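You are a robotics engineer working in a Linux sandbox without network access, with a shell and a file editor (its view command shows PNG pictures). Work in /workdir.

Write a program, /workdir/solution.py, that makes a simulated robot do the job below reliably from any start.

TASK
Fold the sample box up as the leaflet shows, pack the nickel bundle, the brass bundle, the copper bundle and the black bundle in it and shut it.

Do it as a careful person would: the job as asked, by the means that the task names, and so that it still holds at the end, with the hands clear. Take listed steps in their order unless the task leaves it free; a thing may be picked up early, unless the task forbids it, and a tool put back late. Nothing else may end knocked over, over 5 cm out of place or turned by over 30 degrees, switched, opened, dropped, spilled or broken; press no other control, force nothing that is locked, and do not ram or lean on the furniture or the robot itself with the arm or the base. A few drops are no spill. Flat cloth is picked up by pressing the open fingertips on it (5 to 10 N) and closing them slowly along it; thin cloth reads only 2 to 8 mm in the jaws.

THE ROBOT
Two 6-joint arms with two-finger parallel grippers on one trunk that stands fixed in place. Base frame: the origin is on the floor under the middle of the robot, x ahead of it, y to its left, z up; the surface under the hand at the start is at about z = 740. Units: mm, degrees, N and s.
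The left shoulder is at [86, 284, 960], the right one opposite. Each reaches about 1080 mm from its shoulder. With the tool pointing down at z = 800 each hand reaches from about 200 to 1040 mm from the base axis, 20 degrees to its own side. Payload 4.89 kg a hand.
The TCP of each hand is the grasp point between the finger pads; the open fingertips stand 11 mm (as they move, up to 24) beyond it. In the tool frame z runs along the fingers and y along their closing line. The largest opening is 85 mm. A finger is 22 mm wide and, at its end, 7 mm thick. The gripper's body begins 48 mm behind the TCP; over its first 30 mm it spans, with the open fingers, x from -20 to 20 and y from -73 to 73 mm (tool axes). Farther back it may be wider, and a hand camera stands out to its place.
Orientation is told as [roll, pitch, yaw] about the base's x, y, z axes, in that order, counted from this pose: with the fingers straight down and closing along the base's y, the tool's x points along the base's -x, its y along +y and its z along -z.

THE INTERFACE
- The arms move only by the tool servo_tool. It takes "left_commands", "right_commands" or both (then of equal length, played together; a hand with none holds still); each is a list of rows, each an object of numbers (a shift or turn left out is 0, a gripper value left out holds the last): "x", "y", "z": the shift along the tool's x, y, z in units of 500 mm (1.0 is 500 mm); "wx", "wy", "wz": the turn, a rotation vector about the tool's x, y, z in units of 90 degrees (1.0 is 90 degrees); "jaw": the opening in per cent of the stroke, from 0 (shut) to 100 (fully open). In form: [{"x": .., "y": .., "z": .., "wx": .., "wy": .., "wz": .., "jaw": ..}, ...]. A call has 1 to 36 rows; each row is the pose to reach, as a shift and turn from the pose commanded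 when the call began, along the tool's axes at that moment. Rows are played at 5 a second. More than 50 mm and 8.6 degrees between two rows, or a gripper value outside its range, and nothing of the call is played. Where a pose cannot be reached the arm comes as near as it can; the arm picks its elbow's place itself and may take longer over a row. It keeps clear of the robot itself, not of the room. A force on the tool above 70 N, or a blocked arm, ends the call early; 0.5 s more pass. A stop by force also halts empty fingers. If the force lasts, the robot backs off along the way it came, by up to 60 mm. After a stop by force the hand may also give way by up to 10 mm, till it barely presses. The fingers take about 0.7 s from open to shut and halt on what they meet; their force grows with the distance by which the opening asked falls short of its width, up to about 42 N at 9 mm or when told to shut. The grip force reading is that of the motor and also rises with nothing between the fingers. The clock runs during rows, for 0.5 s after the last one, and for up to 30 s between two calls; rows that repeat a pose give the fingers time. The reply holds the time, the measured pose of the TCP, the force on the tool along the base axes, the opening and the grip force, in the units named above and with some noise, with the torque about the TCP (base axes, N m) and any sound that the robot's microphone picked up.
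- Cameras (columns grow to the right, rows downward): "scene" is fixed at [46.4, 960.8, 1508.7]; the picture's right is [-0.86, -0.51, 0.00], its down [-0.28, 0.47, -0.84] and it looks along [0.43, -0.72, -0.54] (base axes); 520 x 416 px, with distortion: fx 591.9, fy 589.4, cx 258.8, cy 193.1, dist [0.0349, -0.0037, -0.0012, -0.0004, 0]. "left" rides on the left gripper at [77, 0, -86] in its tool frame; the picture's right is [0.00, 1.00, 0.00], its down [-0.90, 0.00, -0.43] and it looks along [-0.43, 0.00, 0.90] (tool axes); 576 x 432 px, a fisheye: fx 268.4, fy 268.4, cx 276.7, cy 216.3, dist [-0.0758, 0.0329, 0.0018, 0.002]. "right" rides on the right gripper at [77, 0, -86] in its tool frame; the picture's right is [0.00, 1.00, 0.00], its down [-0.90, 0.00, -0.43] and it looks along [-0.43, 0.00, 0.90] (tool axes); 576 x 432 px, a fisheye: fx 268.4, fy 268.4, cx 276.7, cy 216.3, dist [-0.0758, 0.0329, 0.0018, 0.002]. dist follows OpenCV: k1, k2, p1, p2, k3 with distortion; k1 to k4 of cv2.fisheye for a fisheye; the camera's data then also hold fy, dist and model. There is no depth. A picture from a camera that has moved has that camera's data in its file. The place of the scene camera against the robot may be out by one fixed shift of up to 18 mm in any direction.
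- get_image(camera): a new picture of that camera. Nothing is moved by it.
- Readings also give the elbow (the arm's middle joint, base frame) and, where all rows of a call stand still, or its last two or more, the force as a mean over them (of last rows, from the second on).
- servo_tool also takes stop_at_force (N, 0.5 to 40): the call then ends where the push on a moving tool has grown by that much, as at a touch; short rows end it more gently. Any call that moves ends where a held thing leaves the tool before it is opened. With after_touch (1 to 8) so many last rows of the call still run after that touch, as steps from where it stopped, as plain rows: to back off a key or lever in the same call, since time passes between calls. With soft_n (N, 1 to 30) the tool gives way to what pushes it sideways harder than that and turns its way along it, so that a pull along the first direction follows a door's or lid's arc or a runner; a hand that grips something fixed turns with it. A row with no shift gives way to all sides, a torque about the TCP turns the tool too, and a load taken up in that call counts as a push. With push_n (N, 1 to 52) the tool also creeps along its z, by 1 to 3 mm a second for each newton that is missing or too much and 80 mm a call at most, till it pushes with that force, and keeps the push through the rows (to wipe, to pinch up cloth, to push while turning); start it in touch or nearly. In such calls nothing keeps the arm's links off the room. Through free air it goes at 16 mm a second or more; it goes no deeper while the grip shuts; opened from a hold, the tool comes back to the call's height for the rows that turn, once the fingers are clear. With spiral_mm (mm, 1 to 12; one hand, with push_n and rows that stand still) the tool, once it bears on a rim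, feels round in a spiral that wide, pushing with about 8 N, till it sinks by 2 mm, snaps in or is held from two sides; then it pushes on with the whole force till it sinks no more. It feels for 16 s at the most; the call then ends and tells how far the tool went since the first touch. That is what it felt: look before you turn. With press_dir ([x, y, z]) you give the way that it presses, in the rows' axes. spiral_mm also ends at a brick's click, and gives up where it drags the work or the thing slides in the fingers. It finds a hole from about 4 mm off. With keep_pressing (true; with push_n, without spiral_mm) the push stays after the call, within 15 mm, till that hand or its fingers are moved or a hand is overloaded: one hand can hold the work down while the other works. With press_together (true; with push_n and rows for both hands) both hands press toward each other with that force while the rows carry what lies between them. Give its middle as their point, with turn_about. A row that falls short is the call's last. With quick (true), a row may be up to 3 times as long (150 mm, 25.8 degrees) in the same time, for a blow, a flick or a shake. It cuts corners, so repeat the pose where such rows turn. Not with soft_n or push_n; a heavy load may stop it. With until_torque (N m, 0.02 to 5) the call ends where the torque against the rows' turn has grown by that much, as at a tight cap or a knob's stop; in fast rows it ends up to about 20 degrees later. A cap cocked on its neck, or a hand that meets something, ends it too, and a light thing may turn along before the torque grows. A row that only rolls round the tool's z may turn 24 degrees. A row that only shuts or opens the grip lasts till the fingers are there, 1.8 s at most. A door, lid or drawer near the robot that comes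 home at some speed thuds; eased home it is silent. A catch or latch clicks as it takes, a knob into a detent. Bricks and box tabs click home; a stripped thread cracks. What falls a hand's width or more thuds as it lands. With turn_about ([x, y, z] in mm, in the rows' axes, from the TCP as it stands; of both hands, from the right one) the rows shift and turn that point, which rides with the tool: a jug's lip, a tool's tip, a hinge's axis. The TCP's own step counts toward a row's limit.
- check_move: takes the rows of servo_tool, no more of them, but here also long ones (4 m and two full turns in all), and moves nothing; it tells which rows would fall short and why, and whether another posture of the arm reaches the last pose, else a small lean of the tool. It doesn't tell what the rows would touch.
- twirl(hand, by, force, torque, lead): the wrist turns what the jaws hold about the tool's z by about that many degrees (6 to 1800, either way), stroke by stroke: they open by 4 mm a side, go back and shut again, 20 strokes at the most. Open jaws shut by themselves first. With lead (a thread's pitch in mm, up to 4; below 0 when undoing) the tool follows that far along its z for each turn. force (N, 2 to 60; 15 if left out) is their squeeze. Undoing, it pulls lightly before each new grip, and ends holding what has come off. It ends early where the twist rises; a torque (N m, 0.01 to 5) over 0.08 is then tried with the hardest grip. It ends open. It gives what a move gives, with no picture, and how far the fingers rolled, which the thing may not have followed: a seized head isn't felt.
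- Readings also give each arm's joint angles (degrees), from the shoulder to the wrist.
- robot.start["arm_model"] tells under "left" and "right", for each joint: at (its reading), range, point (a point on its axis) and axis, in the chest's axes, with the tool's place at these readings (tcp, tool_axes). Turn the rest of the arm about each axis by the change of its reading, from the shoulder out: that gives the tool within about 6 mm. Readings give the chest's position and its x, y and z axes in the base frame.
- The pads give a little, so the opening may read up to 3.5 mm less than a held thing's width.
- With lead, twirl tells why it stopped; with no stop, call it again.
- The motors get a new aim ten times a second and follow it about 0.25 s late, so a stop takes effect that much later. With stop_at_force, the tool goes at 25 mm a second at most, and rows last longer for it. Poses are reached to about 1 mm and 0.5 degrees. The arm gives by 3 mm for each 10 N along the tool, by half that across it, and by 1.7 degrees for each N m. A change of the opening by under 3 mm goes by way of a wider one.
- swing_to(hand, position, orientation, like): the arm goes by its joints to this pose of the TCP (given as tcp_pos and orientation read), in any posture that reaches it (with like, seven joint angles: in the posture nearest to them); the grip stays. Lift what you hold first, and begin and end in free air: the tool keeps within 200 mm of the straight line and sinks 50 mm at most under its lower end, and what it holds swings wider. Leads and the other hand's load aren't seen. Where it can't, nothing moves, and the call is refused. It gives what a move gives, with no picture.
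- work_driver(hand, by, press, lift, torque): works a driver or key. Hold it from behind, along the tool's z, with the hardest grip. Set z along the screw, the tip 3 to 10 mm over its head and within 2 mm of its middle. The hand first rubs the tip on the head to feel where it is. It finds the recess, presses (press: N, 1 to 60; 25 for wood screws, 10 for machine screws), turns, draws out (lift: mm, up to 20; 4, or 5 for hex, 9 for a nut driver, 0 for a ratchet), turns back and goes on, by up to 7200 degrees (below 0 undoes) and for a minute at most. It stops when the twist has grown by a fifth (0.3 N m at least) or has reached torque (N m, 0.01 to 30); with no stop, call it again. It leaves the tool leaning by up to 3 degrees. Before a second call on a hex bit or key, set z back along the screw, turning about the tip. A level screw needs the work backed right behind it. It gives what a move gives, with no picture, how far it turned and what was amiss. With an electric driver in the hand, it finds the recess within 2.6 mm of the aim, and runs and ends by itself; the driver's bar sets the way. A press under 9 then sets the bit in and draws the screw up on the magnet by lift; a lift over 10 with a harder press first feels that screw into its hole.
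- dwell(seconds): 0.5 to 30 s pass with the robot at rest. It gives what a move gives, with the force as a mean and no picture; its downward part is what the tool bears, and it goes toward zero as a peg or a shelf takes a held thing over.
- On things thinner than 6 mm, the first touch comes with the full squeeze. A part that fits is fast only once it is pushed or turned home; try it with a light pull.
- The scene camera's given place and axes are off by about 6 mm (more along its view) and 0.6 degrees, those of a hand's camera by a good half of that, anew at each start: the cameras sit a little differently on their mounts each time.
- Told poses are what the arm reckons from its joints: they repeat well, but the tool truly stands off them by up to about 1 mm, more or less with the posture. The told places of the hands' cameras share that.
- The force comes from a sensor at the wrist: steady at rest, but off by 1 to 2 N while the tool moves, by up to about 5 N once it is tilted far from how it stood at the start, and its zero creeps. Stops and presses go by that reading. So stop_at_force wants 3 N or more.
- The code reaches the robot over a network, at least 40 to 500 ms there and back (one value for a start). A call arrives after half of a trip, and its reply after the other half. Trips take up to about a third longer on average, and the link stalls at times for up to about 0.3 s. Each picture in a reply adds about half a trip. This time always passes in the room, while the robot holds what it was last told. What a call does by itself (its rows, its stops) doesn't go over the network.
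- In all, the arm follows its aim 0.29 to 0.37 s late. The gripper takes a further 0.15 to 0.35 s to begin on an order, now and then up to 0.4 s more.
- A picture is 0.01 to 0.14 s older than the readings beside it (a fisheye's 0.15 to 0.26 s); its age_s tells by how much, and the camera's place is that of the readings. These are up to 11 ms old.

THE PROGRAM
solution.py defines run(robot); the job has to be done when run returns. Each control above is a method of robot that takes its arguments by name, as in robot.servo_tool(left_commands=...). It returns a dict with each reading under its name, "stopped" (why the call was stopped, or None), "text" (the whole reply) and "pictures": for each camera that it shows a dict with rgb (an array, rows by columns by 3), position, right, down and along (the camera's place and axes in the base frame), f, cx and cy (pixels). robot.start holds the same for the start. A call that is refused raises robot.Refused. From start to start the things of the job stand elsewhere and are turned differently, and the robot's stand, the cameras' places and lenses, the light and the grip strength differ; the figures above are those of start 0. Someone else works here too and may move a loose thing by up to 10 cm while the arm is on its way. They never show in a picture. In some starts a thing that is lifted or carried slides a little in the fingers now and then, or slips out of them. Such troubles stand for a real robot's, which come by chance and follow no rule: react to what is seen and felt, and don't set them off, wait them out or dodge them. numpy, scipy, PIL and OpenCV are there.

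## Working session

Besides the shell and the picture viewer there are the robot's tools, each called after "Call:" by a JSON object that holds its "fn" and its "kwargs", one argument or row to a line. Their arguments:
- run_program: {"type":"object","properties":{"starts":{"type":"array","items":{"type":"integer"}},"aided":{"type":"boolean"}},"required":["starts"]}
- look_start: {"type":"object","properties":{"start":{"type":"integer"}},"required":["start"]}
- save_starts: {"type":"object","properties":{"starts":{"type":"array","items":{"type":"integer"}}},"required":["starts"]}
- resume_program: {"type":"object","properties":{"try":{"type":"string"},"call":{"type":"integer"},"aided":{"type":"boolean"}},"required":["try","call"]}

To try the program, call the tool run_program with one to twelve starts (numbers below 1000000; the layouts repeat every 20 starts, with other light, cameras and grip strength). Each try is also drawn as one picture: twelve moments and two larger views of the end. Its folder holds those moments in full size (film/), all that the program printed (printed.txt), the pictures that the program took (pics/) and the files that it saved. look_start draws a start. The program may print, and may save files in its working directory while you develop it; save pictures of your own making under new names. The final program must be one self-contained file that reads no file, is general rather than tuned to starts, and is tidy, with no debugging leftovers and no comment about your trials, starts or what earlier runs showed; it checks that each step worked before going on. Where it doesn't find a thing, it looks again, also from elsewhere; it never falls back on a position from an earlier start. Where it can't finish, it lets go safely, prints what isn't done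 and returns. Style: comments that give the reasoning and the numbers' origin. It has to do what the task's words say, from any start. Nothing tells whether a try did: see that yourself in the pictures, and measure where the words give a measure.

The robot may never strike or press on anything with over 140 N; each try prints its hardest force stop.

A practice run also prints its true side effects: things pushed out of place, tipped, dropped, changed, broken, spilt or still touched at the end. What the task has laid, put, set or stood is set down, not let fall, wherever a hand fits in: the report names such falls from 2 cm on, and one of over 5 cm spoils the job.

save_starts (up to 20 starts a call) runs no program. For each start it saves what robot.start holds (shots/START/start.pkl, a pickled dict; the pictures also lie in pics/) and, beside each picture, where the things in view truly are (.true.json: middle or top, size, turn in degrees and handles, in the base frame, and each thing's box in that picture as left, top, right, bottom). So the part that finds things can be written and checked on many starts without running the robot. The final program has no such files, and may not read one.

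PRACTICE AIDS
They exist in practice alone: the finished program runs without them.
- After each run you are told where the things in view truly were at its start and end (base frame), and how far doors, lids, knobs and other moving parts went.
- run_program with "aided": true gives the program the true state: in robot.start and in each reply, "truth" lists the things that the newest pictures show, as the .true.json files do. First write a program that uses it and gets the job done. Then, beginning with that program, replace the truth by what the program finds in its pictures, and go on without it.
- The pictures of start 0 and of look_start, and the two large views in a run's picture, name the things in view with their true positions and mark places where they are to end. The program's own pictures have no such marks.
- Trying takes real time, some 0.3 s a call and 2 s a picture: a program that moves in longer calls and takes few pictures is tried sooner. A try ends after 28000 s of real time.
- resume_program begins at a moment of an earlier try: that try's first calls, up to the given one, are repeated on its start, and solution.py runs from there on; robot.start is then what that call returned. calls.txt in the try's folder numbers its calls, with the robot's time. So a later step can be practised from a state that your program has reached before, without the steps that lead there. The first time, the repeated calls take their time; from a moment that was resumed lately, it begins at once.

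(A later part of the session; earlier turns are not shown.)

```bash
cd /workdir && cat src/e_job.py
```

```text
# ---------------------------------------------------------------------------------------------------
# The job
# ---------------------------------------------------------------------------------------------------
SPRING_BACK = 0.585  # a crease held bent for some seconds comes to rest at this share of that bend
LID_PARTS = ("back wall", "lid", "flap", "near wing", "far wing")
FRONT_PARTS = ("front wall", "wall top", "inner wall")
TRAY = ("near side", "far side", "front wall", "wall top")
LATCHED = {"front wall": 89, "wall top": 80, "inner wall": 100, "near side": 89, "far side": 89}


class Job:
    def __init__(self, robot):
        self.rig = Rig(robot)
        self.box = self.front = self.rear = None
        self.pinned = None      # (hand, Y) while a hand holds the blank down
        self.bundles = {}       # those still on the table
        self.landmarks = set(PANELS)  # panels whose bend is known well enough to place the box by

    def steps(self):
        """The leaflet's steps with the packing before the last, as (what it does, method, arguments)."""
        return [("find the blank and the bundles", self.survey),
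                ("fold the near side up", self.fold_side, "near"),
                ("slide the blank to where there is room", self.make_room, [TRAY_NEEDS, LID_NEEDS]),
                ("fold the far side up", self.fold_side, "far"),
                ("turn the back ears in", self.fold_ears, "back"),
                ("turn the front ears in", self.fold_ears, "front"),
                ("stand the sides upright", self.straighten_sides),
                ("crease the inner wall", self.crease_inner_wall),
                ("raise the front wall", self.raise_front_wall),
                ("roll the front wall over and latch it", self.latch_front_wall),
                ("slide the box to where there is room", self.make_room, [LID_NEEDS]),
                ("fold the near wing in", self.fold_wing, "near"),
                ("fold the far wing in", self.fold_wing, "far"),
                ("crease the flap", self.crease_flap),
                ("raise the back wall", self.raise_back_wall),
                *((f"pack the {name} bundle", self.pack, name) for name in BUNDLES),
                ("shut the lid", self.shut_lid)]

    def attempt(self, step, *arguments):
        """Do a step; each one starts by looking, so after a hitch it can simply be begun again."""
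        for tries_left in (2, 1, 0):
            try:
                return step(*arguments)
            except Hitch as hitch:
                self.withdraw()
                if not tries_left:
                    raise Unfinished(str(hitch)) from hitch

    # ----- poses in the box's frame

    def finger(self, tip, fingers=(0, 0, -1), camera=(1, 0, 0), opening=0.0):
        return tip_pose(self.box.point(tip), tool(self.box.vector(fingers), self.box.vector(camera)), opening)

    def straddle(self, first, second, x=0.0):
        """Open fingers whose tips' inner edges are at two (Y, Z) points, the first nearer the front."""
        first, second = np.asarray(first, float), np.asarray(second, float)
        across = second - first
        return self.finger((x, *(first + second) / 2), (0, across[1], -across[0]), opening=np.linalg.norm(across))

    def outward(self, hand):
        return 1 if hand == self.rear else -1

    def park(self, *hands, height=200):
        self.rig.travel({hand: (np.array([380, SIDE[hand] * 520, TABLE + 290]), LEVEL, 0.0) for hand in hands}, height)

    # ----- looking

    def overview(self, x=400):
        """Both cameras 510 mm over the table, where each sees all of it."""
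        self.rig.travel({hand: camera_pose((x, SIDE[hand] * 200, TABLE + 510), (-1, 0, 0), 0) for hand in SIDE}, 250)
        return [self.rig.look(hand) for hand in SIDE]

    def survey(self):
        """Find the flat blank, and use it to calibrate the hand cameras, whose mounts are some 4 mm out."""
        rig = self.rig
        for x in (400, 460, 340):
            views = self.overview(x)
            places = [search_box(view, Box((420, 0, 90)), 280, range(0, 360, 4)) for view in views]
            box, share = max((fit_box(views, Box(place), corrections=dict(rig.corrections)) for place in places),
                             key=lambda fit: fit[1])
            if share > 0.6:
                break
        else:
            raise Hitch("the blank is not to be seen")
        self.box = box
        self.rear, self.front = ("left", "right") if box.handed < 0 else ("right", "left")
        self.park(self.front)
        for hand in (self.rear, self.front):
            # Seen with the camera on three sides of the hand, an error of the mount and of the blank part ways.
            for heading in (75, 0, -75):
                camera = np.array([*spoke(180 + SIDE[hand] * heading), 0])
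                rig.travel({hand: camera_pose(box.point((0, 55, 300)) - 70 * camera, camera, 20)})
                views.append(rig.look(hand))
            if hand == self.rear:
                self.park(hand)
        self.box, share = fit_box(views, box, corrections=rig.corrections)
        if share < 0.75:
            raise Hitch("the views of the blank do not agree")
        self.bundles = find_bundles(views[:2], np.array([520, 0]), 380)

    def locate(self, view):
        """Update the box's place from a view, searching round if somebody has moved it. Returns whether found."""
        box, share = fit_box([view], self.box, self.landmarks)
        if share < 0.5:
            place = search_box(view, self.box, 130, self.box.place[2] + np.arange(-44, 45, 4))
            place = search_box(view, self.box.changed(place), 20, place[2] + np.arange(-6, 7, 2))
            box, share = max((box, share), fit_box([view], self.box.changed(place), self.landmarks), key=lambda f: f[1])
        if share > 0.35:
            self.box = box
        return share > 0.35

    def inspect(self, hand, y, height=110):
        """Look down on the box from over a place on its length, and update where it is."""
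        for x, further, z in ((-40, 0, 270), (10, 40, 330)):
            eye = self.box.point((x, y + further * self.outward(hand), z))
            self.rig.travel({hand: camera_pose(eye, self.box.vector((1, 0, 0)), 15)}, height)
            view = self.rig.look(hand)
            if self.locate(view):
                return view
        raise Hitch("the box is not to be seen")

    def measure(self, view, name, low=0, high=112):
        self.box.bend[name] = measure_bend(view, self.box, name, np.arange(low, high + 1, 2))
        return self.box.bend[name]

    # ----- holding the blank down

    def pin(self, hand, y, lean):
        """Press a leaning finger on the blank, then have the other hand look at how it lies.

        The lean keeps the gripper out of the other hand's way. 36 N holds against a 15 N push on an edge.
        """
        other = self.front if hand == self.rear else self.rear
        if self.pinned != (hand, y):
            self.unpin()
            out = self.outward(hand)
            self.stand_back(other)

            def at(z):
                return self.finger((0, y, z), (0, -out * lean, -1), (0, out, 0))

            place = self.box.place
            self.rig.travel({hand: at(110)})
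            self.rig.move(hand, at(60))
            if self.rig.move(hand, at(11), stop_at_force=6):
                self.rig.move(hand, at(110))
                self.inspect(hand, y + 60 * out)
                raise Hitch("the holding finger met something on its way down")
            self.pinned = hand, y
            pose = at(7)
            self.rig.move(hand, pose)
            self.rig.play({hand: [pose] * 6}, push_n=36, keep_pressing=True,
                          press_dir=[float(v) for v in pose[1].T @ -UP])
            self.rig.aim[hand] = self.rig.pose(hand)
            view = self.inspect(other, y - 105 * out)
            if np.linalg.norm((self.box.place - place)[:2]) > 10:
                raise Hitch("the box was moved before it was held")
        return other

    def unpin(self):
        if self.pinned:
            hand, self.pinned = self.pinned[0], None
            self.rig.move(hand, shifted(self.rig.aim[hand], 20 * UP), step=10)
            self.rig.aim[hand] = self.rig.pose(hand)
            self.rig.move(hand, shifted(self.rig.aim[hand], 100 * UP), step=40)

    def stand_back(self, hand):
        """Get a free hand out of the way, to its own end of the box."""
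        out = self.outward(hand)
        if out * self.box.local(self.rig.tip(hand))[1] < 230:
            tip = self.box.point((0, 280 * out, 220))
            tip[0] = max(tip[0], 400)
            self.rig.travel({hand: tip_pose(tip, LEVEL)})

    def withdraw(self):
        """Let go of everything and lift both hands clear."""
        for hand in sorted(SIDE, key=lambda h: bool(self.pinned) and h == self.pinned[0]):
            if self.pinned and hand == self.pinned[0]:
                self.unpin()
            self.rig.aim[hand] = pose = self.rig.pose(hand)
            if self.rig.opening(hand) > 1.5:
                self.rig.grip(hand, min(STROKE, self.rig.opening(hand) + 6))
            self.rig.move(hand, shifted(pose, UP * max(0, TABLE + 200 - self.rig.tip(hand)[2])))

    # ----- folding a panel that lies flat

    def lift_edge(self, hand, edge, out, radius, push, angle):
        """Lift a flat panel's edge by friction, as nothing gets under card that lies on the table.

        The side of the shut fingertips is pressed against the edge and swung up about the crease; a fresh
        crease takes some 7 N at the edge. Returns how far out from its expected place the edge was met.
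        """
        rig = self.rig
        camera = out if out[1] else (1, 0, 0)

        def at(beyond, z):
            return self.finger(edge + out * (beyond + 11) + UP * z, camera=camera)

        def beyond(position):
            return (self.box.local(position) - edge) @ out - 11

        rig.travel({hand: at(7, 110)}, detour=60 if out[0] else 0)
        rig.move(hand, at(7, 28))
        idle, z = rig.force(hand), 0.3  # where the blank overhangs, there is no table to feel
        if rig.move(hand, at(7, -1.5), step=4, stop_at_force=3.5):
            z = self.box.local(rig.tip(hand))[2]
            if z > 2.2:
                raise Hitch("something lies where the finger has to go down")
        depth = -0.7 * push / STIFFNESS
        rig.move(hand, at(7, z), at(depth, z), step=3)
        for _ in range(6):
            felt = (rig.force(hand) - idle) @ self.box.vector(out)
            if felt > push - 1 or depth < -14:
                break
            depth -= (push + 0.5 - felt) / STIFFNESS
            rig.move(hand, at(depth, z), step=2)
        met = beyond(rig.pose(hand)[0])
        if felt < push / 2 or felt > 2 * push:
            rig.move(hand, at(9, z + 2))
            raise Hitch("the card's edge is not where it was seen")
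        swing = radius + depth - met  # a smaller circle than the edge's keeps the push on
        rig.play({hand: [at(met - radius + swing * c, z + swing * s) for c, s in spoke(np.arange(5, angle + 1, 5)).T]})
        return met

    def fold(self, hand, name, along, length, peak, hold, aside=0, lean=0.0, push=14):
        """Bend a panel up to `peak` and hold it there, so that it takes a set.

        Card sticks to the pads, so the fingertip moves along the arc of the place that it touches.
        `aside` and `lean` take the finger toward its own side, away from the holding hand.
        """
        _, hinge, out, _ = PANELS[name]
        out = np.array([*out, 0.0])
        hinge, met = np.array([hinge[0], hinge[1] + along, 0.0]), 0.0
        camera = out if out[1] else (1, 0, 0)

        def at(reach, z, share=1):
            tip = hinge + out * (reach + 11 + met) + [0, aside * share, z]
            return self.finger(tip, (0, -lean * share, -1), camera)

        def on_face(angle, gap=CARD / 2):
            reach, z = (length - 12) * spoke(angle) + gap * spoke(angle - 90)
            return at(reach, z + CARD / 2)

        if self.box.bend[name] < 18:
            met = self.lift_edge(hand, hinge + out * length, out, length, push, 55)
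            rows = line(self.rig.aim[hand], at(length + 9, 0.8 * length, 0), 10)
        else:
            self.rig.travel({hand: at(length + 9, 110)}, detour=60)
            rows = line(self.rig.aim[hand], at(length + 9, 0.8 * length), 25)
        # Let go, the panel stands at about 28 degrees: high enough to be pushed over from outside.
        rows += line(rows[-1], at(length + 5, 5), 10)
        rows += [at(length * c + CARD / 2, max(4, length * s - 11)) for c, s in spoke(np.arange(15, 91, 7.5)).T]
        if peak > 90:
            rows += [on_face(angle) for angle in np.linspace(97, peak, int((peak - 90) / 8) + 1)]
        self.rig.play({hand: rows})
        self.rig.wait(hold)
        rows = [on_face(angle, 4) for angle in np.linspace(peak, 80, int((peak - 80) / 18) + 2)]
        clear = at(length * max(0.3, spoke(peak * SPRING_BACK)[0]) + 6, length - 12)
        rows += line(rows[-1], clear, 15)
        self.rig.play({hand: line(self.rig.aim[hand], rows[0], 15)[:-1] + rows + line(clear, shifted(clear, 80 * UP), 25)})
        self.box.bend[name] = peak * SPRING_BACK
        self.landmarks.discard(name)

    def crease(self, hand, name, rest, least, look_from, **how):
        """Fold a panel till it stays at about `rest`, and at `least` at the least."""
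        peak = rest / SPRING_BACK + 4  # the arm gives by about 4 degrees
        for _ in range(3):
            self.fold(hand, name, peak=min(peak, 178), **how)
            bend = self.measure(self.inspect(hand, look_from), name)
            if bend >= least:
                return
            peak += (rest - bend) / SPRING_BACK if bend > rest / 2 + 5 else 0
        raise Hitch(f"the {name} does not stay folded")

    # ----- the tray

    def fold_side(self, flank):
        self.landmarks -= {f"{flank} front ear", f"{flank} back ear"}
        hand = self.pin(self.front, -25, 0.65)
        self.crease(hand, f"{flank} side", 78, 70, 80, along=0, length=43.5, hold=5, aside=30)

    def make_room(self, needs):
        """Slide the box by its near side to where the bundles and the trunk are out of the fingers' way."""
        hand, rig = self.rear, self.rig
        goal = choose_place(self.box, self.bundles, needs, {"front": self.front, "rear": self.rear})
        if np.all(goal == self.box.place):
            return
        self.unpin()
        self.stand_back(self.front)
        x = 76.5 + 24 * spoke(self.box.bend["near side"])[0]

        def at(z, opening):
            return self.finger((x, 0, z), camera=(0, 1, 0), opening=opening)

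        rig.travel({hand: at(110, 36)})
        rig.move(hand, at(55, 36))
        if rig.move(hand, at(20, 36), stop_at_force=5):
            raise Hitch("the fingers met the side instead of passing it")
        rig.grip(hand, 0)
        self.box.place = goal
        rig.move(hand, at(20, 0), step=5)
< truncated lines 302-312 >
...for flank, sign in FLANKS.items():
            def at(angle, gap=0, z=None):
                # The finger's corner bears on the ear 38 mm from its crease. While the ear still
                # leans out with its side, the finger leans as well and bears lower.
                normal = spoke(angle)
                x, y = [79.5, 66] + 38 * spoke(angle + 90) + normal * (CARD / 2 + gap) + [np.clip(28 * normal[0], -7, 7), 11]
                lean = max(0, normal[0])
                return self.finger((sign * x, way * y, z or 20 - 10 * lean), (-sign * 0.36 * lean, 0, -1), (0, way, 0))

            if self.box.bend[f"{flank} {end} ear"] < 45:
                self.rig.travel({hand: at(0, 18, 110)}, detour=40)
                self.rig.move(hand, at(0, 18), at(0, 4), *(at(angle) for angle in range(0, 161, 8)))
                self.rig.wait(3)
                self.rig.move(hand, *(at(angle, 3) for angle in range(160, 69, -15)), at(70, 3, 100))
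                self.box.bend.update({f"{flank} {end} ear": 88, f"{flank} side": 68})
        view = self.inspect(hand, 80 * way)
        for flank in FLANKS:
            self.measure(view, f"{flank} side", 40)
        for name in (f"{flank} {end} ear" for flank in FLANKS):
            # Turned in, an ear hides in front of other card; all that shows is whether it still sticks out.
            self.box.bend[name] = measure_bend(view, self.box, name, [10, 88, 88])
        if min(self.box.bend[f"{flank} {end} ear"] for flank in FLANKS) < 45:
            raise Hitch(f"a {end} ear still sticks out")

    def straighten_sides(self):
        """Bending the ears has opened the sides to 68 degrees, which lifts the ears too high for the front wall."""
        hand = self.pin(self.rear, 25, 0.6)
        for flank, sign in FLANKS.items():
            def at(x, z):
                return self.finger((sign * (x + 7), -30, z), camera=(0, -1, 0))

            self.rig.travel({hand: at(108, 110)}, detour=40)
            self.rig.move(hand, at(108, 29), at(92, 29))
            # The finger thickens upward, so with its tip here the side stands at 91 degrees, on its ears.
            self.rig.move(hand, at(79, 29), step=5)
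            self.rig.wait(1)
            self.rig.move(hand, at(100, 29), at(100, 110), step=20)
        view = self.inspect(hand, -80)
        if min(self.measure(view, f"{flank} side", 40) for flank in FLANKS) < 72:
            raise Hitch("the sides still lean out")

    def crease_inner_wall(self):
        """Hook the inner wall over while the front wall still lies on the table to bear the push.

        Once the front wall stands, a push on the inner wall would only bend the front wall's crease.
        """
        hand = self.pin(self.rear, 25, 0.6)
        self.landmarks -= {"wall top", "inner wall"}

        def at(y, z):
            return self.finger((0, y - 11, z), camera=(0, -1, 0))

        self.lift_edge(hand, np.array([0, -160, 0]), np.array([0, -1, 0]), 46, 13, 45)
        # A few mm inside the edge's arc all the way, which keeps the front wall pressed flat.
        arc = ((-138, 33), (-128, 35), (-118, 36), (-108, 35), (-98, 30), (-91, 23), (-87, 15))
        self.rig.move(hand, *(at(y, z) for y, z in arc), step=4)
        self.rig.wait(4)
        self.rig.move(hand, at(-100, 35), at(-135, 45), at(-135, 110), step=12)
        self.box.bend.update({"wall top": 8, "inner wall": 85})
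        if self.measure(self.inspect(hand, -80), "inner wall") < 65:
            raise Hitch("the inner wall does not stay folded")

    def raise_front_wall(self):
        hand = self.pin(self.rear, 25, 0.6)
        self.fold(hand, "front wall", 0, 51.5, 90, 4, push=12)
        if self.measure(self.inspect(hand, -80), "front wall", 0, 70) < 35:
            raise Hitch("the front wall does not stay up")

    def latch_front_wall(self):
        """Squeeze the inner wall down over the ears, then press on the wall's top till the tabs click home."""
        rig, hand, presser = self.rig, self.pin(self.rear, 25, 0.6), self.rear

        def ready(y, z):
            return self.straddle((y, z), (y, z) + 65 * spoke(40), 38)

        rig.travel({hand: ready(-150, 85)})
        rig.move(hand, ready(-94, 18), step=15)
        rig.move(hand, ready(-80, 21), ready(-70, 22), step=4)
        # One fingertip backs the front wall, the other follows the inner wall 30 mm from its crease:
        # how far that wall has dipped below level, where its crease then is, the backing tip's height.
        for dip, y, z, backing in ((5, -68, 51.4, 22), (20, -67.5, 51, 21), (35, -67, 50.5, 20), (50, -66, 50, 19),
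                                   (65, -65, 50, 19), (78, -63.5, 49, 19), (90, -62, 48, 18)):
            inner = (y, z) + 30 * spoke(-dip) + CARD / 2 * spoke(90 - dip)
            rig.move(hand, self.straddle((-70.5, backing), inner, 38), step=5)
        rig.grip(hand, 0)
        if not 6 < rig.opening(hand) < 14:  # front wall, ear and inner wall: three layers
            raise Hitch("the inner wall did not come down between the fingers")

        def on_top(z):
            return self.finger((-45, -65, z), (0.3, -0.3, -1), (-1, 0, 0))

        self.unpin()
        clicks = rig.clicks
        rig.travel({presser: on_top(100)})
        rig.move(presser, on_top(60))
        rig.move(presser, on_top(44), step=3, stop_at_force=5)
        touch = rig.aim[presser]
        rig.move(presser, shifted(touch, -12 * UP), step=2)  # about 30 N
        rig.grip(hand, 7.6)  # slackened, the pinch lets the inner wall slide down
        rig.move(presser, shifted(touch, -16 * UP), step=2)
        rig.grip(hand, 25)
        rig.move(presser, shifted(touch, 30 * UP), shifted(touch, self.box.vector((0, 100, 70))), step=15)
        rig.move(hand, shifted(rig.aim[hand], 90 * UP), step=20)
        self.stand_back(hand)
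        self.box.bend.update(LATCHED)
        view = self.inspect(presser, 30)
        if self.measure(view, "front wall", 30, 92) < 78 or rig.clicks == clicks:
            raise Hitch("the tabs did not click into their slots")
        self.box.bend.update(LATCHED)
        self.landmarks |= set(TRAY)

    # ----- the lid

    def fold_wing(self, flank):
        """A wing has to stand a little past square to enter the tray."""
        hand = self.pin(self.front, 155, 0.5)
        self.crease(hand, f"{flank} wing", 95, 88, 230, along=182, length=35.5, hold=5, aside=18, lean=0.25, push=15)

    def crease_flap(self):
        """The flap is only started: its spring against the front wall is what keeps the lid shut."""
        hand = self.pin(self.front, 155, 0.5)
        self.crease(hand, "flap", 56, 44, 230, along=0, length=36, hold=0.5, push=15)

    def on_lid(self, wall, lid, distance, gap=0):
        """(Y, Z) of a point on the lid's outside, that far from its crease, at these two bends."""
        return ([69, CARD / 2] + 43 * spoke(wall) + distance * spoke(wall + lid)
                + (CARD / 2 + gap) * spoke(wall + lid - 90))

    def raise_back_wall(self):
        """Swing the lid up by a wing till a finger fits under it, then push it upright."""
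        rig, hand = self.rig, self.pin(self.front, -10, 0.5)
        self.landmarks -= set(LID_PARTS)
        if self.box.bend["back wall"] < 20:
            rise = spoke(self.box.bend["far wing"])
            up_wing = np.array([-rise[0], 0, rise[1]])
            fingers, spot = -unit(up_wing + [0, 1, 0]), [-72, 188 - 69, 0] + 20 * up_wing

            def on_wing(angle, opening, back=0):
                swing = turn((1, 0, 0), angle)
                tip = [0, 69, CARD / 2] + swing @ (spot - back * fingers)
                return (*self.finger(tip, swing @ fingers, swing @ [0, 1, 0])[:2], opening)

            rig.travel({hand: on_wing(0, 25, 110)}, 100)
            rig.move(hand, on_wing(0, 25), step=15)
            rig.grip(hand, 0)
            if rig.opening(hand) < 0.8:
                raise Hitch("the fingers missed the wing")
            rig.play({hand: [on_wing(angle, 0) for angle in range(3, 61, 3)]})
            rig.wait(2)
            rig.play({hand: [on_wing(angle, 0) for angle in range(55, 29, -5)]})
            rig.grip(hand, 25)
            rig.move(hand, on_wing(30, 25, 60), shifted(on_wing(30, 0, 60), self.box.vector((0, 120, 20))), step=20)

        def under(wall, lid, distance):
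            # The finger leans back by 35 degrees, so that only its tip's edge touches the lid.
            return self.finger((0, *self.on_lid(wall, lid, distance) + 11 * spoke(-35)), (0, *-spoke(55)), (0, *spoke(-35)))

        rig.travel({hand: under(22, 0, 190)}, 0)
        rig.move(hand, under(22, 0, 115))
        rig.move(hand, under(40, 0, 112), under(60, 0, 105), under(80, 0, 100), under(90, 3, 100), under(90, 25, 100), step=10)
        rig.wait(4)
        rig.move(hand, under(80, 10, 100), under(45, 5, 100), shifted(under(45, 5, 100), self.box.vector((0, 70, 0))), step=15)
        self.park(hand)
        self.unpin()
        self.box.bend.update({"back wall": 46, "lid": 10})
        if self.measure(self.inspect(self.front, -20), "back wall", 0, 70) < 34:
            raise Hitch("the back wall does not stay up")

    # ----- packing

    def find(self, name):
        """Hover over a bundle, with the fingers across it, and return where it lies just now."""
        hand = self.front
        for search in range(4):
            if name not in self.bundles:
                self.bundles.update(find_bundles(self.overview(400 + 40 * (search % 3)), np.array([520, 0]), 400))
                self.park(self.rear)
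            if name in self.bundles:
                place = self.bundles.pop(name)
                self.rig.travel({hand: self.over(place, 130)}, 210)
                seen = find_bundles([self.rig.look(hand)], place, 130).get(name)
                if seen is not None:
                    self.bundles[name] = seen
                    if np.linalg.norm((seen - place)[:2]) < 25:
                        return seen
        raise Hitch(f"the {name} bundle is not to be seen")

    def over(self, place, z, opening=38):
        """The camera goes on the robot's side of the hand, away from the leaflet."""
        along = np.array([*spoke(place[2]), 0])
        camera = along * np.sign(along @ [-1, 0.35 * SIDE[self.front], 0] or 1)
        return (*tip_pose((*place[:2], TABLE + z), tool(-UP, camera), BUNDLE[1])[:2], opening)

    def pack(self, name):
        """Lay a bundle along the box, in one of four rows that leave the wings and the flap their way down."""
        rig, hand = self.rig, self.front
        place = self.find(name)
        rig.move(hand, self.over(place, 32))
        if rig.move(hand, self.over(place, 7.5), stop_at_force=6):
            raise Hitch(f"a finger came down on something beside the {name} bundle")
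        rig.grip(hand, 0)
        if not 12 < rig.opening(hand) < 21:
            raise Hitch(f"the {name} bundle is not between the fingers")
        # The second bundle comes down with room to spare and is slid up to the first, to leave the last a gap.
        entry, x = {"nickel": (-44, -44), "brass": (-5, -18), "copper": (44, 44), "black": (13, 13)}[name]

        def at(x, z, opening=0, y=3):
            return (*self.finger((x, y, z), camera=(0, -1, 0), opening=BUNDLE[1])[:2], opening)

        lifted = self.over(place, 75, 0)
        beside = self.box.point((min(-185, self.box.local(lifted[0])[0]), -10, lifted[0][2] - TABLE))
        rig.move(hand, self.over(place, 20, 0), lifted, (beside, lifted[1], 0), carrying=True)  # round the raised lid
        rig.travel({hand: at(entry, 100)}, 75, carrying=True)
        if not self.locate(rig.look(hand)):
            raise Hitch("the box is not to be seen")
        rig.move(hand, at(entry, 100), at(entry, 55), carrying=True)
        if entry != x:
            rig.move(hand, at(entry, 13.5), step=4, stop_at_force=4, carrying=True)
            rig.move(hand, *(shifted(rig.aim[hand], self.box.vector((to - entry, 0, 1))) for to in (x - 2, x)),
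                     step=5, carrying=True)
        rig.move(hand, at(x, 7), step=5, stop_at_force=4, carrying=True)
        rig.grip(hand, 21.5)
        rig.move(hand, at(x, 130, 21.5), step=20)
        del self.bundles[name]

    def shut_lid(self):
        """Bring the lid down with one hand while a finger of the other guides the flap in behind the front wall."""
        rig, hand, guide = self.rig, self.rear, self.front
        self.inspect(guide, -20, 130)

        def span(wall, lid, distance, slope=None, gap=0):
            # One fingertip is on the lid; the other, 75 mm off, trails behind it and ends against the back wall.
            first = self.on_lid(wall, lid, distance, gap)
            if slope:
                return self.straddle(first, first + 75 * spoke(-slope))
            return self.straddle(first, (71, first[1] - np.sqrt(75 ** 2 - (71 - first[0]) ** 2)))

        def on_flap(y, z):
            return self.finger((0, y - 10.8, z - 3.8), (0, 0.18, -1), (0, -1, 0))

        ready = span(42, 8, 95, 55, gap=25)
        rig.travel({guide: on_flap(-125, 70), hand: shifted(ready, self.box.vector((0, 30, 30)))}, 150)
        rig.move(hand, ready, span(46, 10, 95, 55), span(70, 12, 95, 55), span(88, 20, 95, 52), span(89, 40, 90, 45), step=10)
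        rig.move(hand, span(89, 55, 70, 42), span(89, 65, 62), span(89, 72, 62), step=6)
        # The guide takes the flap by its very edge and pushes it 5 mm past the inner wall's face, at Y = -60.
        rig.move(guide, on_flap(-90, 60), step=8)
        rows = {guide: [], hand: []}
        for y, z, lid in ((-86, 59.5, 72), (-82, 59, 72), (-79, 57.5, 71.5), (-76, 56, 71), (-72.5, 54, 70.5),
                          (-69, 52.5, 70), (-65.5, 51.5, 69.5), (-62, 50.5, 69), (-59, 50.5, 69), (-55.5, 50.5, 69)):
            rows[guide].append(on_flap(y, z))
            rows[hand].append(span(89, lid, 62))
        rig.play(rows)
        rig.move(hand, span(89, 73, 62), span(89, 80, 62), step=1.5)
        rig.move(guide, on_flap(-80, 53), on_flap(-120, 100), step=8)
        rig.move(hand, span(89, 90, 62), span(89, 100, 62), step=2)  # 100 degrees, as the arm gives: about 14 N
        rig.wait(8)
        rig.move(hand, shifted(rig.aim[hand], 20 * UP), step=4)
        rig.move(hand, shifted(rig.aim[hand], 120 * UP))
        self.park(hand)
        self.box.bend.update({"back wall": 89, "lid": 92, "flap": 88})
        rig.travel({guide: camera_pose(self.box.point((-190, -20, 190)), self.box.vector((1, 0, 0)), 0)}, 110)
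        if self.measure(rig.look(guide), "lid", 30, 92) < 82:
            raise Hitch("the lid does not stay shut")


def run(robot):
    job = Job(robot)
    steps = job.steps()
    for index, (what, *step) in enumerate(steps):
        try:
            job.attempt(*step)
        except (Unfinished, Hitch, robot.Refused) as trouble:
            print(f"Could not {what}: {trouble}. Not done:", "; ".join(later[0] for later in steps[index:]))
            return
    job.park(*SIDE)
```

```bash
cd /workdir && sed -n 298,316p src/e_job.py; cat src/b_vision.py src/d_plan.py
```

```text
            raise Hitch("the fingers met the side instead of passing it")
        rig.grip(hand, 0)
        self.box.place = goal
        rig.move(hand, at(20, 0), step=5)
        rig.grip(hand, 30)
        rig.move(hand, at(110, 30))
        self.inspect(hand, 60)
        if np.linalg.norm(self.box.place - goal) > 10:
            raise Hitch("the box did not slide as far as it had to")

    def fold_ears(self, end):
        """Swing both ears of one end round by 155 degrees, from which they spring back to square."""
        way = 1 if end == "back" else -1
        hand = self.pin(self.front, -25, 0.65) if end == "back" else self.pin(self.rear, 25, 0.6)
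        for flank, sign in FLANKS.items():
            def at(angle, gap=0, z=None):
                # The finger's corner bears on the ear 38 mm from its crease. While the ear still
                # leans out with its side, the finger leans as well and bears lower.
                normal = spoke(angle)
# ---------------------------------------------------------------------------------------------------
# Seeing
# ---------------------------------------------------------------------------------------------------
LENS = np.array([77.0, 0.0, -86.0])  # a hand camera's place in the tool frame
SHUT = 23.5                          # how far the shut fingertips stand beyond the TCP


def gripper_covers(p, opening):
    """Whether points (tool frame) lie within the gripper's outline, with 5 mm to spare.

    From the fingertips back it widens by 0.65 mm a side for each mm, up to the body's 73 mm.
    """
    behind = SHUT + 5 - p[..., 2]
    return (behind > 0) & (abs(p[..., 1]) < np.minimum(opening / 2 + 12 + 0.65 * behind, 80))


class View:
    """One picture of a hand camera, with the camera's place put right by its calibration."""

    def __init__(self, picture, hand, tool, opening, correction=np.zeros(6)):
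        self.picture, self.hand, self.tool, self.opening = picture, hand, tool, opening
        self.mount(correction)

    def mount(self, correction):
        """The correction is a shift (mm) and a turn (degrees) in the camera's own axes."""
        told = np.array([self.picture[k] for k in ("right", "down", "along")], float)
        self.eye = np.asarray(self.picture["position"], float) + correction[:3] @ told
        self.axes = Rotation.from_rotvec(np.radians(correction[3:])).as_matrix() @ told

    def flatten(self, grid, height=0.0):
        """The picture laid on a level plane, and where it shows the scene, not the gripper or the lens's rim."""
        rays = grid.points(height) - self.eye
        x, y, z = np.moveaxis(rays @ self.axes.T, -1, 0)
        r = np.hypot(x, y) + 1e-9
        angle = np.arctan2(r, z)
        scale = angle * (1 + sum(k * angle ** (2 * i + 2) for i, k in enumerate(self.picture["dist"]))) / r
        u = (self.picture["cx"] + self.picture["f"] * x * scale).astype(np.float32)
        v = (self.picture["cy"] + self.picture["fy"] * y * scale).astype(np.float32)
        rgb = np.asarray(self.picture["rgb"], np.float32)
        seen = (angle < 1.04) & (u > 1) & (u < rgb.shape[1] - 2) & (v > 1) & (v < rgb.shape[0] - 2)
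        own = rays @ self.tool
        for face in (20, -11):  # the planes of the gripper's face toward the camera and of the fingers' far one
            steps = (face - LENS[0]) / np.minimum(own[..., :1], -1e-6)
            seen &= ~gripper_covers(LENS + own * steps, self.opening)
        return cv2.remap(rgb, u, v, cv2.INTER_LINEAR), seen

    def cast(self, points, height=0.0):
        """Where the lines of sight through these points meet a level plane."""
        rays = points - self.eye
        return (self.eye + rays * (TABLE + height - self.eye[2]) / np.minimum(rays[..., 2:], -1))[..., :2]


class Grid:
    """A square raster on the table, centred on a point."""

    def __init__(self, middle, half, cell):
        self.cell, self.size = cell, 2 * int(half / cell) + 1
        self.corner = np.asarray(middle[:2], float) - cell * (self.size // 2)

    def points(self, height):
        x, y = np.meshgrid(*(start + self.cell * np.arange(self.size) for start in self.corner))
        return np.stack([x, y, np.full(x.shape, TABLE + height)], -1)

    def read(self, image, xy):
        at = ((xy - self.corner) / self.cell).astype(np.float32).reshape(len(xy), -1, 2)
        values = cv2.remap(np.asarray(image, np.float32), at[..., 0], at[..., 1], cv2.INTER_LINEAR)
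        return values.reshape(xy.shape[:-1] + image.shape[2:])

    def draw(self, polygons):
        mask = np.zeros((self.size, self.size), np.uint8)
        for polygon in polygons:
            cv2.fillPoly(mask, [np.round((polygon - self.corner) / self.cell * 8).astype(np.int32)], 1, shift=3)
        return mask.astype(np.float32)


def warmth(rgb):
    """log(red / blue): about 0.5 higher on the tan card than on the grey table, in light and in shade."""
    return np.log((rgb[..., 0] + 6) / (rgb[..., 2] + 6))


def silhouette(view, box, grid):
    return grid.draw(view.cast(box.point(corners + normal * face))
                     for corners, normal in box.panels().values() for face in (-CARD / 2, CARD / 2))


def search_box(view, box, within, headings):
    """The coarse place of the box: where its silhouette is most warm inside and cool just outside."""
    cell, half = 4.0, 340
    scene, small = Grid(box.place, half + within, cell), Grid(box.place, half, cell)
    rgb, seen = view.flatten(scene)
    warm = warmth(rgb)
    # Clipping keeps things that are far warmer than card (brass, a yellow cloth) from counting for more.
    cool = np.percentile(warm[seen], 25)
    warm = np.where(seen, np.clip(warm - cool, 0.1, 0.45), 0.27).astype(np.float32) - 0.27
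    best = (-np.inf, None)
    for heading in headings:
        mask = silhouette(view, box.changed([*box.place[:2], heading]), small)
        rim = mask - cv2.GaussianBlur(mask, (0, 0), 12 / cell)
        scores = cv2.matchTemplate(warm, rim, cv2.TM_CCORR) / abs(rim).sum()
        _, score, _, at = cv2.minMaxLoc(scores)
        if score > best[0]:
            best = score, [*(box.place[:2] + cell * (np.array(at) - len(scores) // 2)), heading]
    return best[1]


class Edges:
    """The card's outline in one view, found by looking across the model's silhouette."""

    def __init__(self, view, box, names, span):
        self.view = view
        grid = Grid(box.point((0, 55, 0)), 300, 1.0)
        rgb, seen = view.flatten(grid)
        points, along, outward = self.samples(box, names)
        spot = view.cast(box.point(points))
        tangent = unit(view.cast(box.point(points + along)) - spot)
        normal = tangent @ [[0, 1], [-1, 0]]
        normal *= np.sign(np.sum(normal * (view.cast(box.point(points + outward)) - spot), 1))[:, None]
        steps = np.arange(-span - 4, span + 4.1, 0.5)
        line = spot[:, None] + normal[:, None] * steps[:, None]
        mask = grid.read(silhouette(view, box, grid), line)
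        usable = ((mask[:, steps > 2.4].max(1) < 0.5) & (mask[:, (steps < -2) & (steps > -6)].min(1) > 0.5)
                  & (grid.read(seen, line).min(1) > 0.9))
        # Red minus blue mixes linearly in a blurred edge, so its steepest fall is the edge's place.
        profile = grid.read(rgb, line)
        fall = -np.gradient(cv2.GaussianBlur(profile[..., 0] - profile[..., 2], (9, 1), 1.5), axis=1)
        peak, rows = fall[:, 8:-8].argmax(1) + 8, np.arange(len(points))
        before, at, after = (fall[rows, peak + k] for k in (-1, 0, 1))
        offset = steps[peak] + 0.5 * np.clip((after - before) / (2 * (2 * at - before - after) + 1e-9), -1, 1)
        found = usable & (warmth(profile[rows, peak - 7]) - warmth(profile[rows, peak + 7]) > 0.2)
        hits = np.c_[spot + normal * offset[:, None], np.full(len(spot), TABLE)]
        self.expected = usable.sum()
        self.points, self.along = points[found], along[found]
        self.rays = unit(hits[found] - view.eye) @ view.axes.T  # camera frame, so a calibration can move them

    def samples(self, box, names):
        """Points 5 mm apart on the panels' rims, each on the face that bounds the card from this eye."""
        eye, rows = box.local(self.view.eye), []
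        for name, (corners, normal) in box.panels().items():
            if name not in names:
                continue
            for a, b in zip(corners, np.roll(corners, -1, 0)):
                along, length = unit(b - a), np.linalg.norm(b - a)
                out = np.cross(along, normal)
                out *= np.sign(out @ (a - corners.mean(0)))
                for p in a + along * np.arange(4, length - 3.9, 5)[:, None]:
                    face = -np.sign((eye - p) @ normal) * np.sign((eye - p) @ out)
                    rows.append((p + normal * face * CARD / 2, along, out))
        return np.array(rows).transpose(1, 0, 2)

    def misses(self, box):
        """By how many mm each line of sight passes its edge of the model."""
        across = unit(np.cross(box.vector(self.along), self.rays @ self.view.axes))
        return np.sum((box.point(self.points) - self.view.eye) * across, 1)


def fit_box(views, box, names=PANELS, corrections=None):
    """Refine the box's place on the edges of the named panels; with `corrections`, the cameras too.

    Returns the box and the share of the expected edge points that lie within 1.5 mm of the model.
    """
    hands = sorted(corrections or ())

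    def misses(values):
        for view in views if hands else ():
            view.mount(values[3:].reshape(-1, 6)[hands.index(view.hand)])
        trial.place = values[:3]
        # Weak pulls: the box toward where it was, the cameras toward their told mounts (4 mm, 0.4 degrees).
        pulls = np.r_[(values[:3] - box.place) * 0.05, values[3:] * np.tile([0.15] * 3 + [1.5] * 3, len(hands))]
        return np.concatenate([e.misses(trial) for e in edges] + [pulls])

    trial, values = box.changed(), np.concatenate([box.place] + [corrections[hand] for hand in hands])
    for span, tolerance in ((12, 2.0), (6, 1.0), (3, 0.6)):
        edges = [Edges(view, trial, names, span) for view in views]
        values = least_squares(misses, values, loss="cauchy", f_scale=tolerance).x
        left = misses(values)[:-len(values)]
    for hand, correction in zip(hands, values[3:].reshape(-1, 6)):
        corrections[hand] = correction
    return trial, np.sum(abs(left) < 1.5) / max(40, sum(e.expected for e in edges))


def measure_bend(view, box, name, angles):
    """The bend of one crease at which the model's silhouette covers most card and least table."""
    grid = Grid(box.point((0, 55, 0)), 330, 1.5)
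    rgb, seen = view.flatten(grid)
    warm = warmth(rgb)
    card = np.median(warm[seen & (silhouette(view, box, grid) > 0)])
    vote = np.clip((warm - card + 0.25) / 0.12, -1, 1) * seen
    scores = np.array([np.sum(vote * silhouette(view, box.changed(bend={name: a}), grid)) for a in angles])
    # Where the panel hides in front of other card, a run of angles scores alike: take its middle.
    return float(np.median(np.asarray(angles)[scores >= scores.max() - 8]))


BUNDLES = ("nickel", "brass", "copper", "black")
BUNDLE = np.array([86.0, 17.0, 18.0])  # length, width, height; a white band 34 mm long goes round the middle


def bundle_zones(grid, tone, poses):
    """Mean tones of 5 x 3 zones laid on each (x, y, heading): the band, the ends and the table round them."""
    spread = np.array([(a, b) for a in (-1, -0.4, 0.4, 1) for b in (-1, 0, 1)])
    zones = np.array([[a, b] + spread * [length, 6.5 if b == 0 else 4]
                      for a, length in ((-51, 4), (-33, 8), (0, 15), (33, 8), (51, 4)) for b in (-17, 0, 17)])
    along, across = spoke(poses[:, 2]).T[:, None, None], spoke(poses[:, 2] + 90).T[:, None, None]
    points = poses[:, None, None, :2] + along * zones[..., :1] + across * zones[..., 1:]
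    return grid.read(tone, points).mean(2).reshape(-1, 5, 3, 3)


def bundle_contrast(zones):
    """Is greatest at the pose where the zones' borders lie on the bundle's."""
    white, ends = zones.min(-1), zones[:, 1:4:2, 1]
    band = 2 * white[:, 2, 1] - white[:, 2, ::2].mean(1) - white[:, 1:4:2, 1].mean(1)
    flanks = abs(zones[:, 1:4:2, ::2] - ends[:, :, None]).max(-1).reshape(-1, 4)
    return 0.4 * band + np.sort(flanks, axis=1)[:, :3].mean(1) + 0.3 * abs(zones[:, ::4, 1] - ends).max(-1).mean(1)


def bundle_likeness(zones):
    """How much one pose's zones look like each of the four bundles, from 0 to 1."""
    around = np.vstack([zones[:, 0], zones[:, 2], zones[::4, 1]])
    unlike = np.sort(abs(around - around[:, None]).max(-1), axis=1)
    commonest = unlike[:, :6].sum(1).argmin()
    table = around[commonest]
    band, ends = zones[2, 1] - table, zones[1:4:2, 1] - table
    # A corner of the leaflet is as white beside the "band" as in it; only dark ends make up for that.
    apart = band.min() - (zones[2, ::2] - table).min(1).max() + 2 * max(0, -ends.max())
    evidence = np.clip([(band.min() - 0.08) / 0.2,                  # the band is lighter than the table
                        (band.min() - ends.min(1).max()) / 0.2,     # and than the ends
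                        (apart - 0.05) / 0.25,
                        (abs(ends).max(1).min() - 0.08) / 0.15,     # both ends differ from the table
                        (1 - abs(ends[0] - ends[1]).max()) / 0.6], 0, 1)  # but not from each other
    # Plain table has to lie round it: in 9 of the 12 zones for grey nickel, in fewer for the striking metals.
    alone = np.clip([(0.35 - unlike[commonest, :count].mean()) / 0.2 for count in (9, 7, 7, 6)], 0, 1)
    alone[0] *= np.clip((zones[1:4:2, 1:2, 0] - zones[1:4:2, ::2, 0]).min() / 0.2, 0, 1)  # lighter than all four flanks
    # The metals by their ends' tone against the table: red over green, green over blue, lightness.
    red, green, blue = ends.mean(0)
    looks = np.array([red - green, green - blue, np.clip(green, -0.35, 0.3)])
    misfit = (looks - [[0.03, 0.08, 0.3], [0.2, 0.85, 0.15], [0.52, 0.45, 0], [0, 0, -0.35]]) * [2.5, 1.3, 1.5]
    return evidence.prod() * alone * np.exp(-np.sum(misfit ** 2, axis=1))


def find_bundles(views, middle, radius):
    """The bundles on the table near a point, as {name: (x, y, heading)}.

    On the plane at half its height a bundle's picture is centred on it from wherever it is seen.
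    """
    grid, found = Grid(middle, radius + 70, 1.5), []
    points = grid.points(0)[..., :2]
    nearby = np.stack(np.meshgrid(np.arange(-8, 9, 2), np.arange(-8, 9, 2), np.arange(0, 180, 5)), -1).reshape(-1, 3)
    for view in views:
        rgb, seen = view.flatten(grid, BUNDLE[2] / 2)
        tone = np.log(cv2.GaussianBlur(rgb, (0, 0), 1) + 12)
        white = tone.min(-1)
        blobs = cv2.GaussianBlur(white, (0, 0), 5) - cv2.GaussianBlur(white, (0, 0), 14)
        peaks = (blobs > 0.04) & (blobs == cv2.dilate(blobs, np.ones((13, 13))))
        peaks &= cv2.erode(np.uint8(seen), np.ones((15, 15))) > 0
        for spot in points[peaks & (np.linalg.norm(points - middle[:2], axis=-1) < radius)]:
            poses = nearby + [*spot, 0]
            zones = bundle_zones(grid, tone, poses)
            contrast = bundle_contrast(zones)
            best = contrast.argmax()
            poses[:, 2] = poses[best, 2] + wrap(2 * (poses[:, 2] - poses[best, 2])) / 2
            place = np.average(poses, axis=0, weights=np.maximum(contrast - contrast[best] + 0.06, 0))
            steepness = unit(view.eye - [*spot, TABLE])[2]  # the view from most nearly above counts most
            found.append((place, bundle_likeness(zones[best]) * steepness))
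    places, gains = [], []
    for place, gain in sorted(found, key=lambda f: -f[1].max()):
        if all(np.linalg.norm(place[:2] - other[:2]) > 20 for other in places):
            places.append(place)
            gains.append(gain)
    gains = np.reshape(gains, (-1, len(BUNDLES)))
    return {BUNDLES[b]: places[p] for p, b in zip(*linear_sum_assignment(-gains)) if gains[p, b] > 0.15}


# ---------------------------------------------------------------------------------------------------
# Choosing where the blank should lie
# ---------------------------------------------------------------------------------------------------
def patch(x_from, x_to, y_from, y_to):
    """The rim of a rectangle, as points about 8 mm apart."""
    return rim([(x_from, y_from), (x_to, y_from), (x_to, y_to), (x_from, y_to)])


def rim(outline):
    outline = np.asarray(outline, float)
    return np.vstack([np.linspace(a, b, int(np.linalg.norm(b - a) / 8) + 2)
                      for a, b in zip(outline, np.roll(outline, -1, 0))])


# What the two halves of the folding need, in the box's frame: the patches of table that card or a finger
# covers (a finger takes 29 mm beyond the edge that it lifts), and where each arm's wrist has to go.
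TRAY_NEEDS = {"room": np.vstack([patch(-149, -76, -14, 44), patch(-120, 120, -128, 128), patch(-72, 72, -163, -69),
                                 patch(-14, 14, -189, -160)]),
              "front": [(0, -170), (112, -125), (38, -260)], "rear": [(138, 30), (112, 120), (0, 165)]}
LID_NEEDS = {"room": np.vstack([patch(-137, -72, 168, 214), patch(-122, 108, 100, 225), patch(-60, 60, 240, 276),
                                patch(-14, 14, 276, 305), patch(-100, 80, -72, 100)]),
             "front": [(0, -130)], "rear": [(126, 185), (60, 265), (0, 295), (0, 330)]}


def choose_place(box, bundles, needs, hands):
    """The nearest place at which no bundle is in the fingers' way and both arms reach all that they must."""
    room = np.vstack([need["room"] for need in needs])

    def gap(place):
        spots = box.changed(place).point(np.c_[room, np.zeros(len(room))])[:, :2]
        beyond = np.array([abs((spots - b[:2]) @ np.column_stack([spoke(b[2]), spoke(b[2] + 90)])) - BUNDLE[:2] / 2
                           for b in bundles.values()]).reshape(-1, 2)
        return np.min(np.linalg.norm(np.maximum(beyond, 0), axis=1) + np.minimum(beyond.max(1), 0), initial=99)

    def reach(place):
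        # A wrist meets the trunk nearer than x = 180, and its own arm within 265 mm of the arm's axis.
        moved, spare = box.changed(place), []
        for role, hand in hands.items():
            wrists = moved.point([(x, y, 0) for need in needs for x, y in need[role]])
            spare += [wrists[:, 0].min() - 180, np.linalg.norm(from_shoulder(hand, wrists), axis=1).min() - 265]
        return min(spare)

    def cost(move):
        place = box.place + move
        return (np.hypot(*move[:2]) / 12 + abs(move[2]) / 10 + 1.5 * np.any(move)
                + max(0, 16 - gap(place)) ** 2 / 12 + max(0, 22 - reach(place)) ** 2 / 40
                + max(0, min(4, gap(box.place)) - gap(box.place + move / 2)) ** 2 / 12)

    # The blank may already overhang the table's near edge, so it comes 25 mm nearer at the most.
    moves = np.stack(np.meshgrid([-25, -12, 0, 12, 25, 40, 55], np.arange(-60, 61, 15), np.arange(-28, 29, 4)), -1)
    return box.place + min(moves.reshape(-1, 3), key=cost)
```

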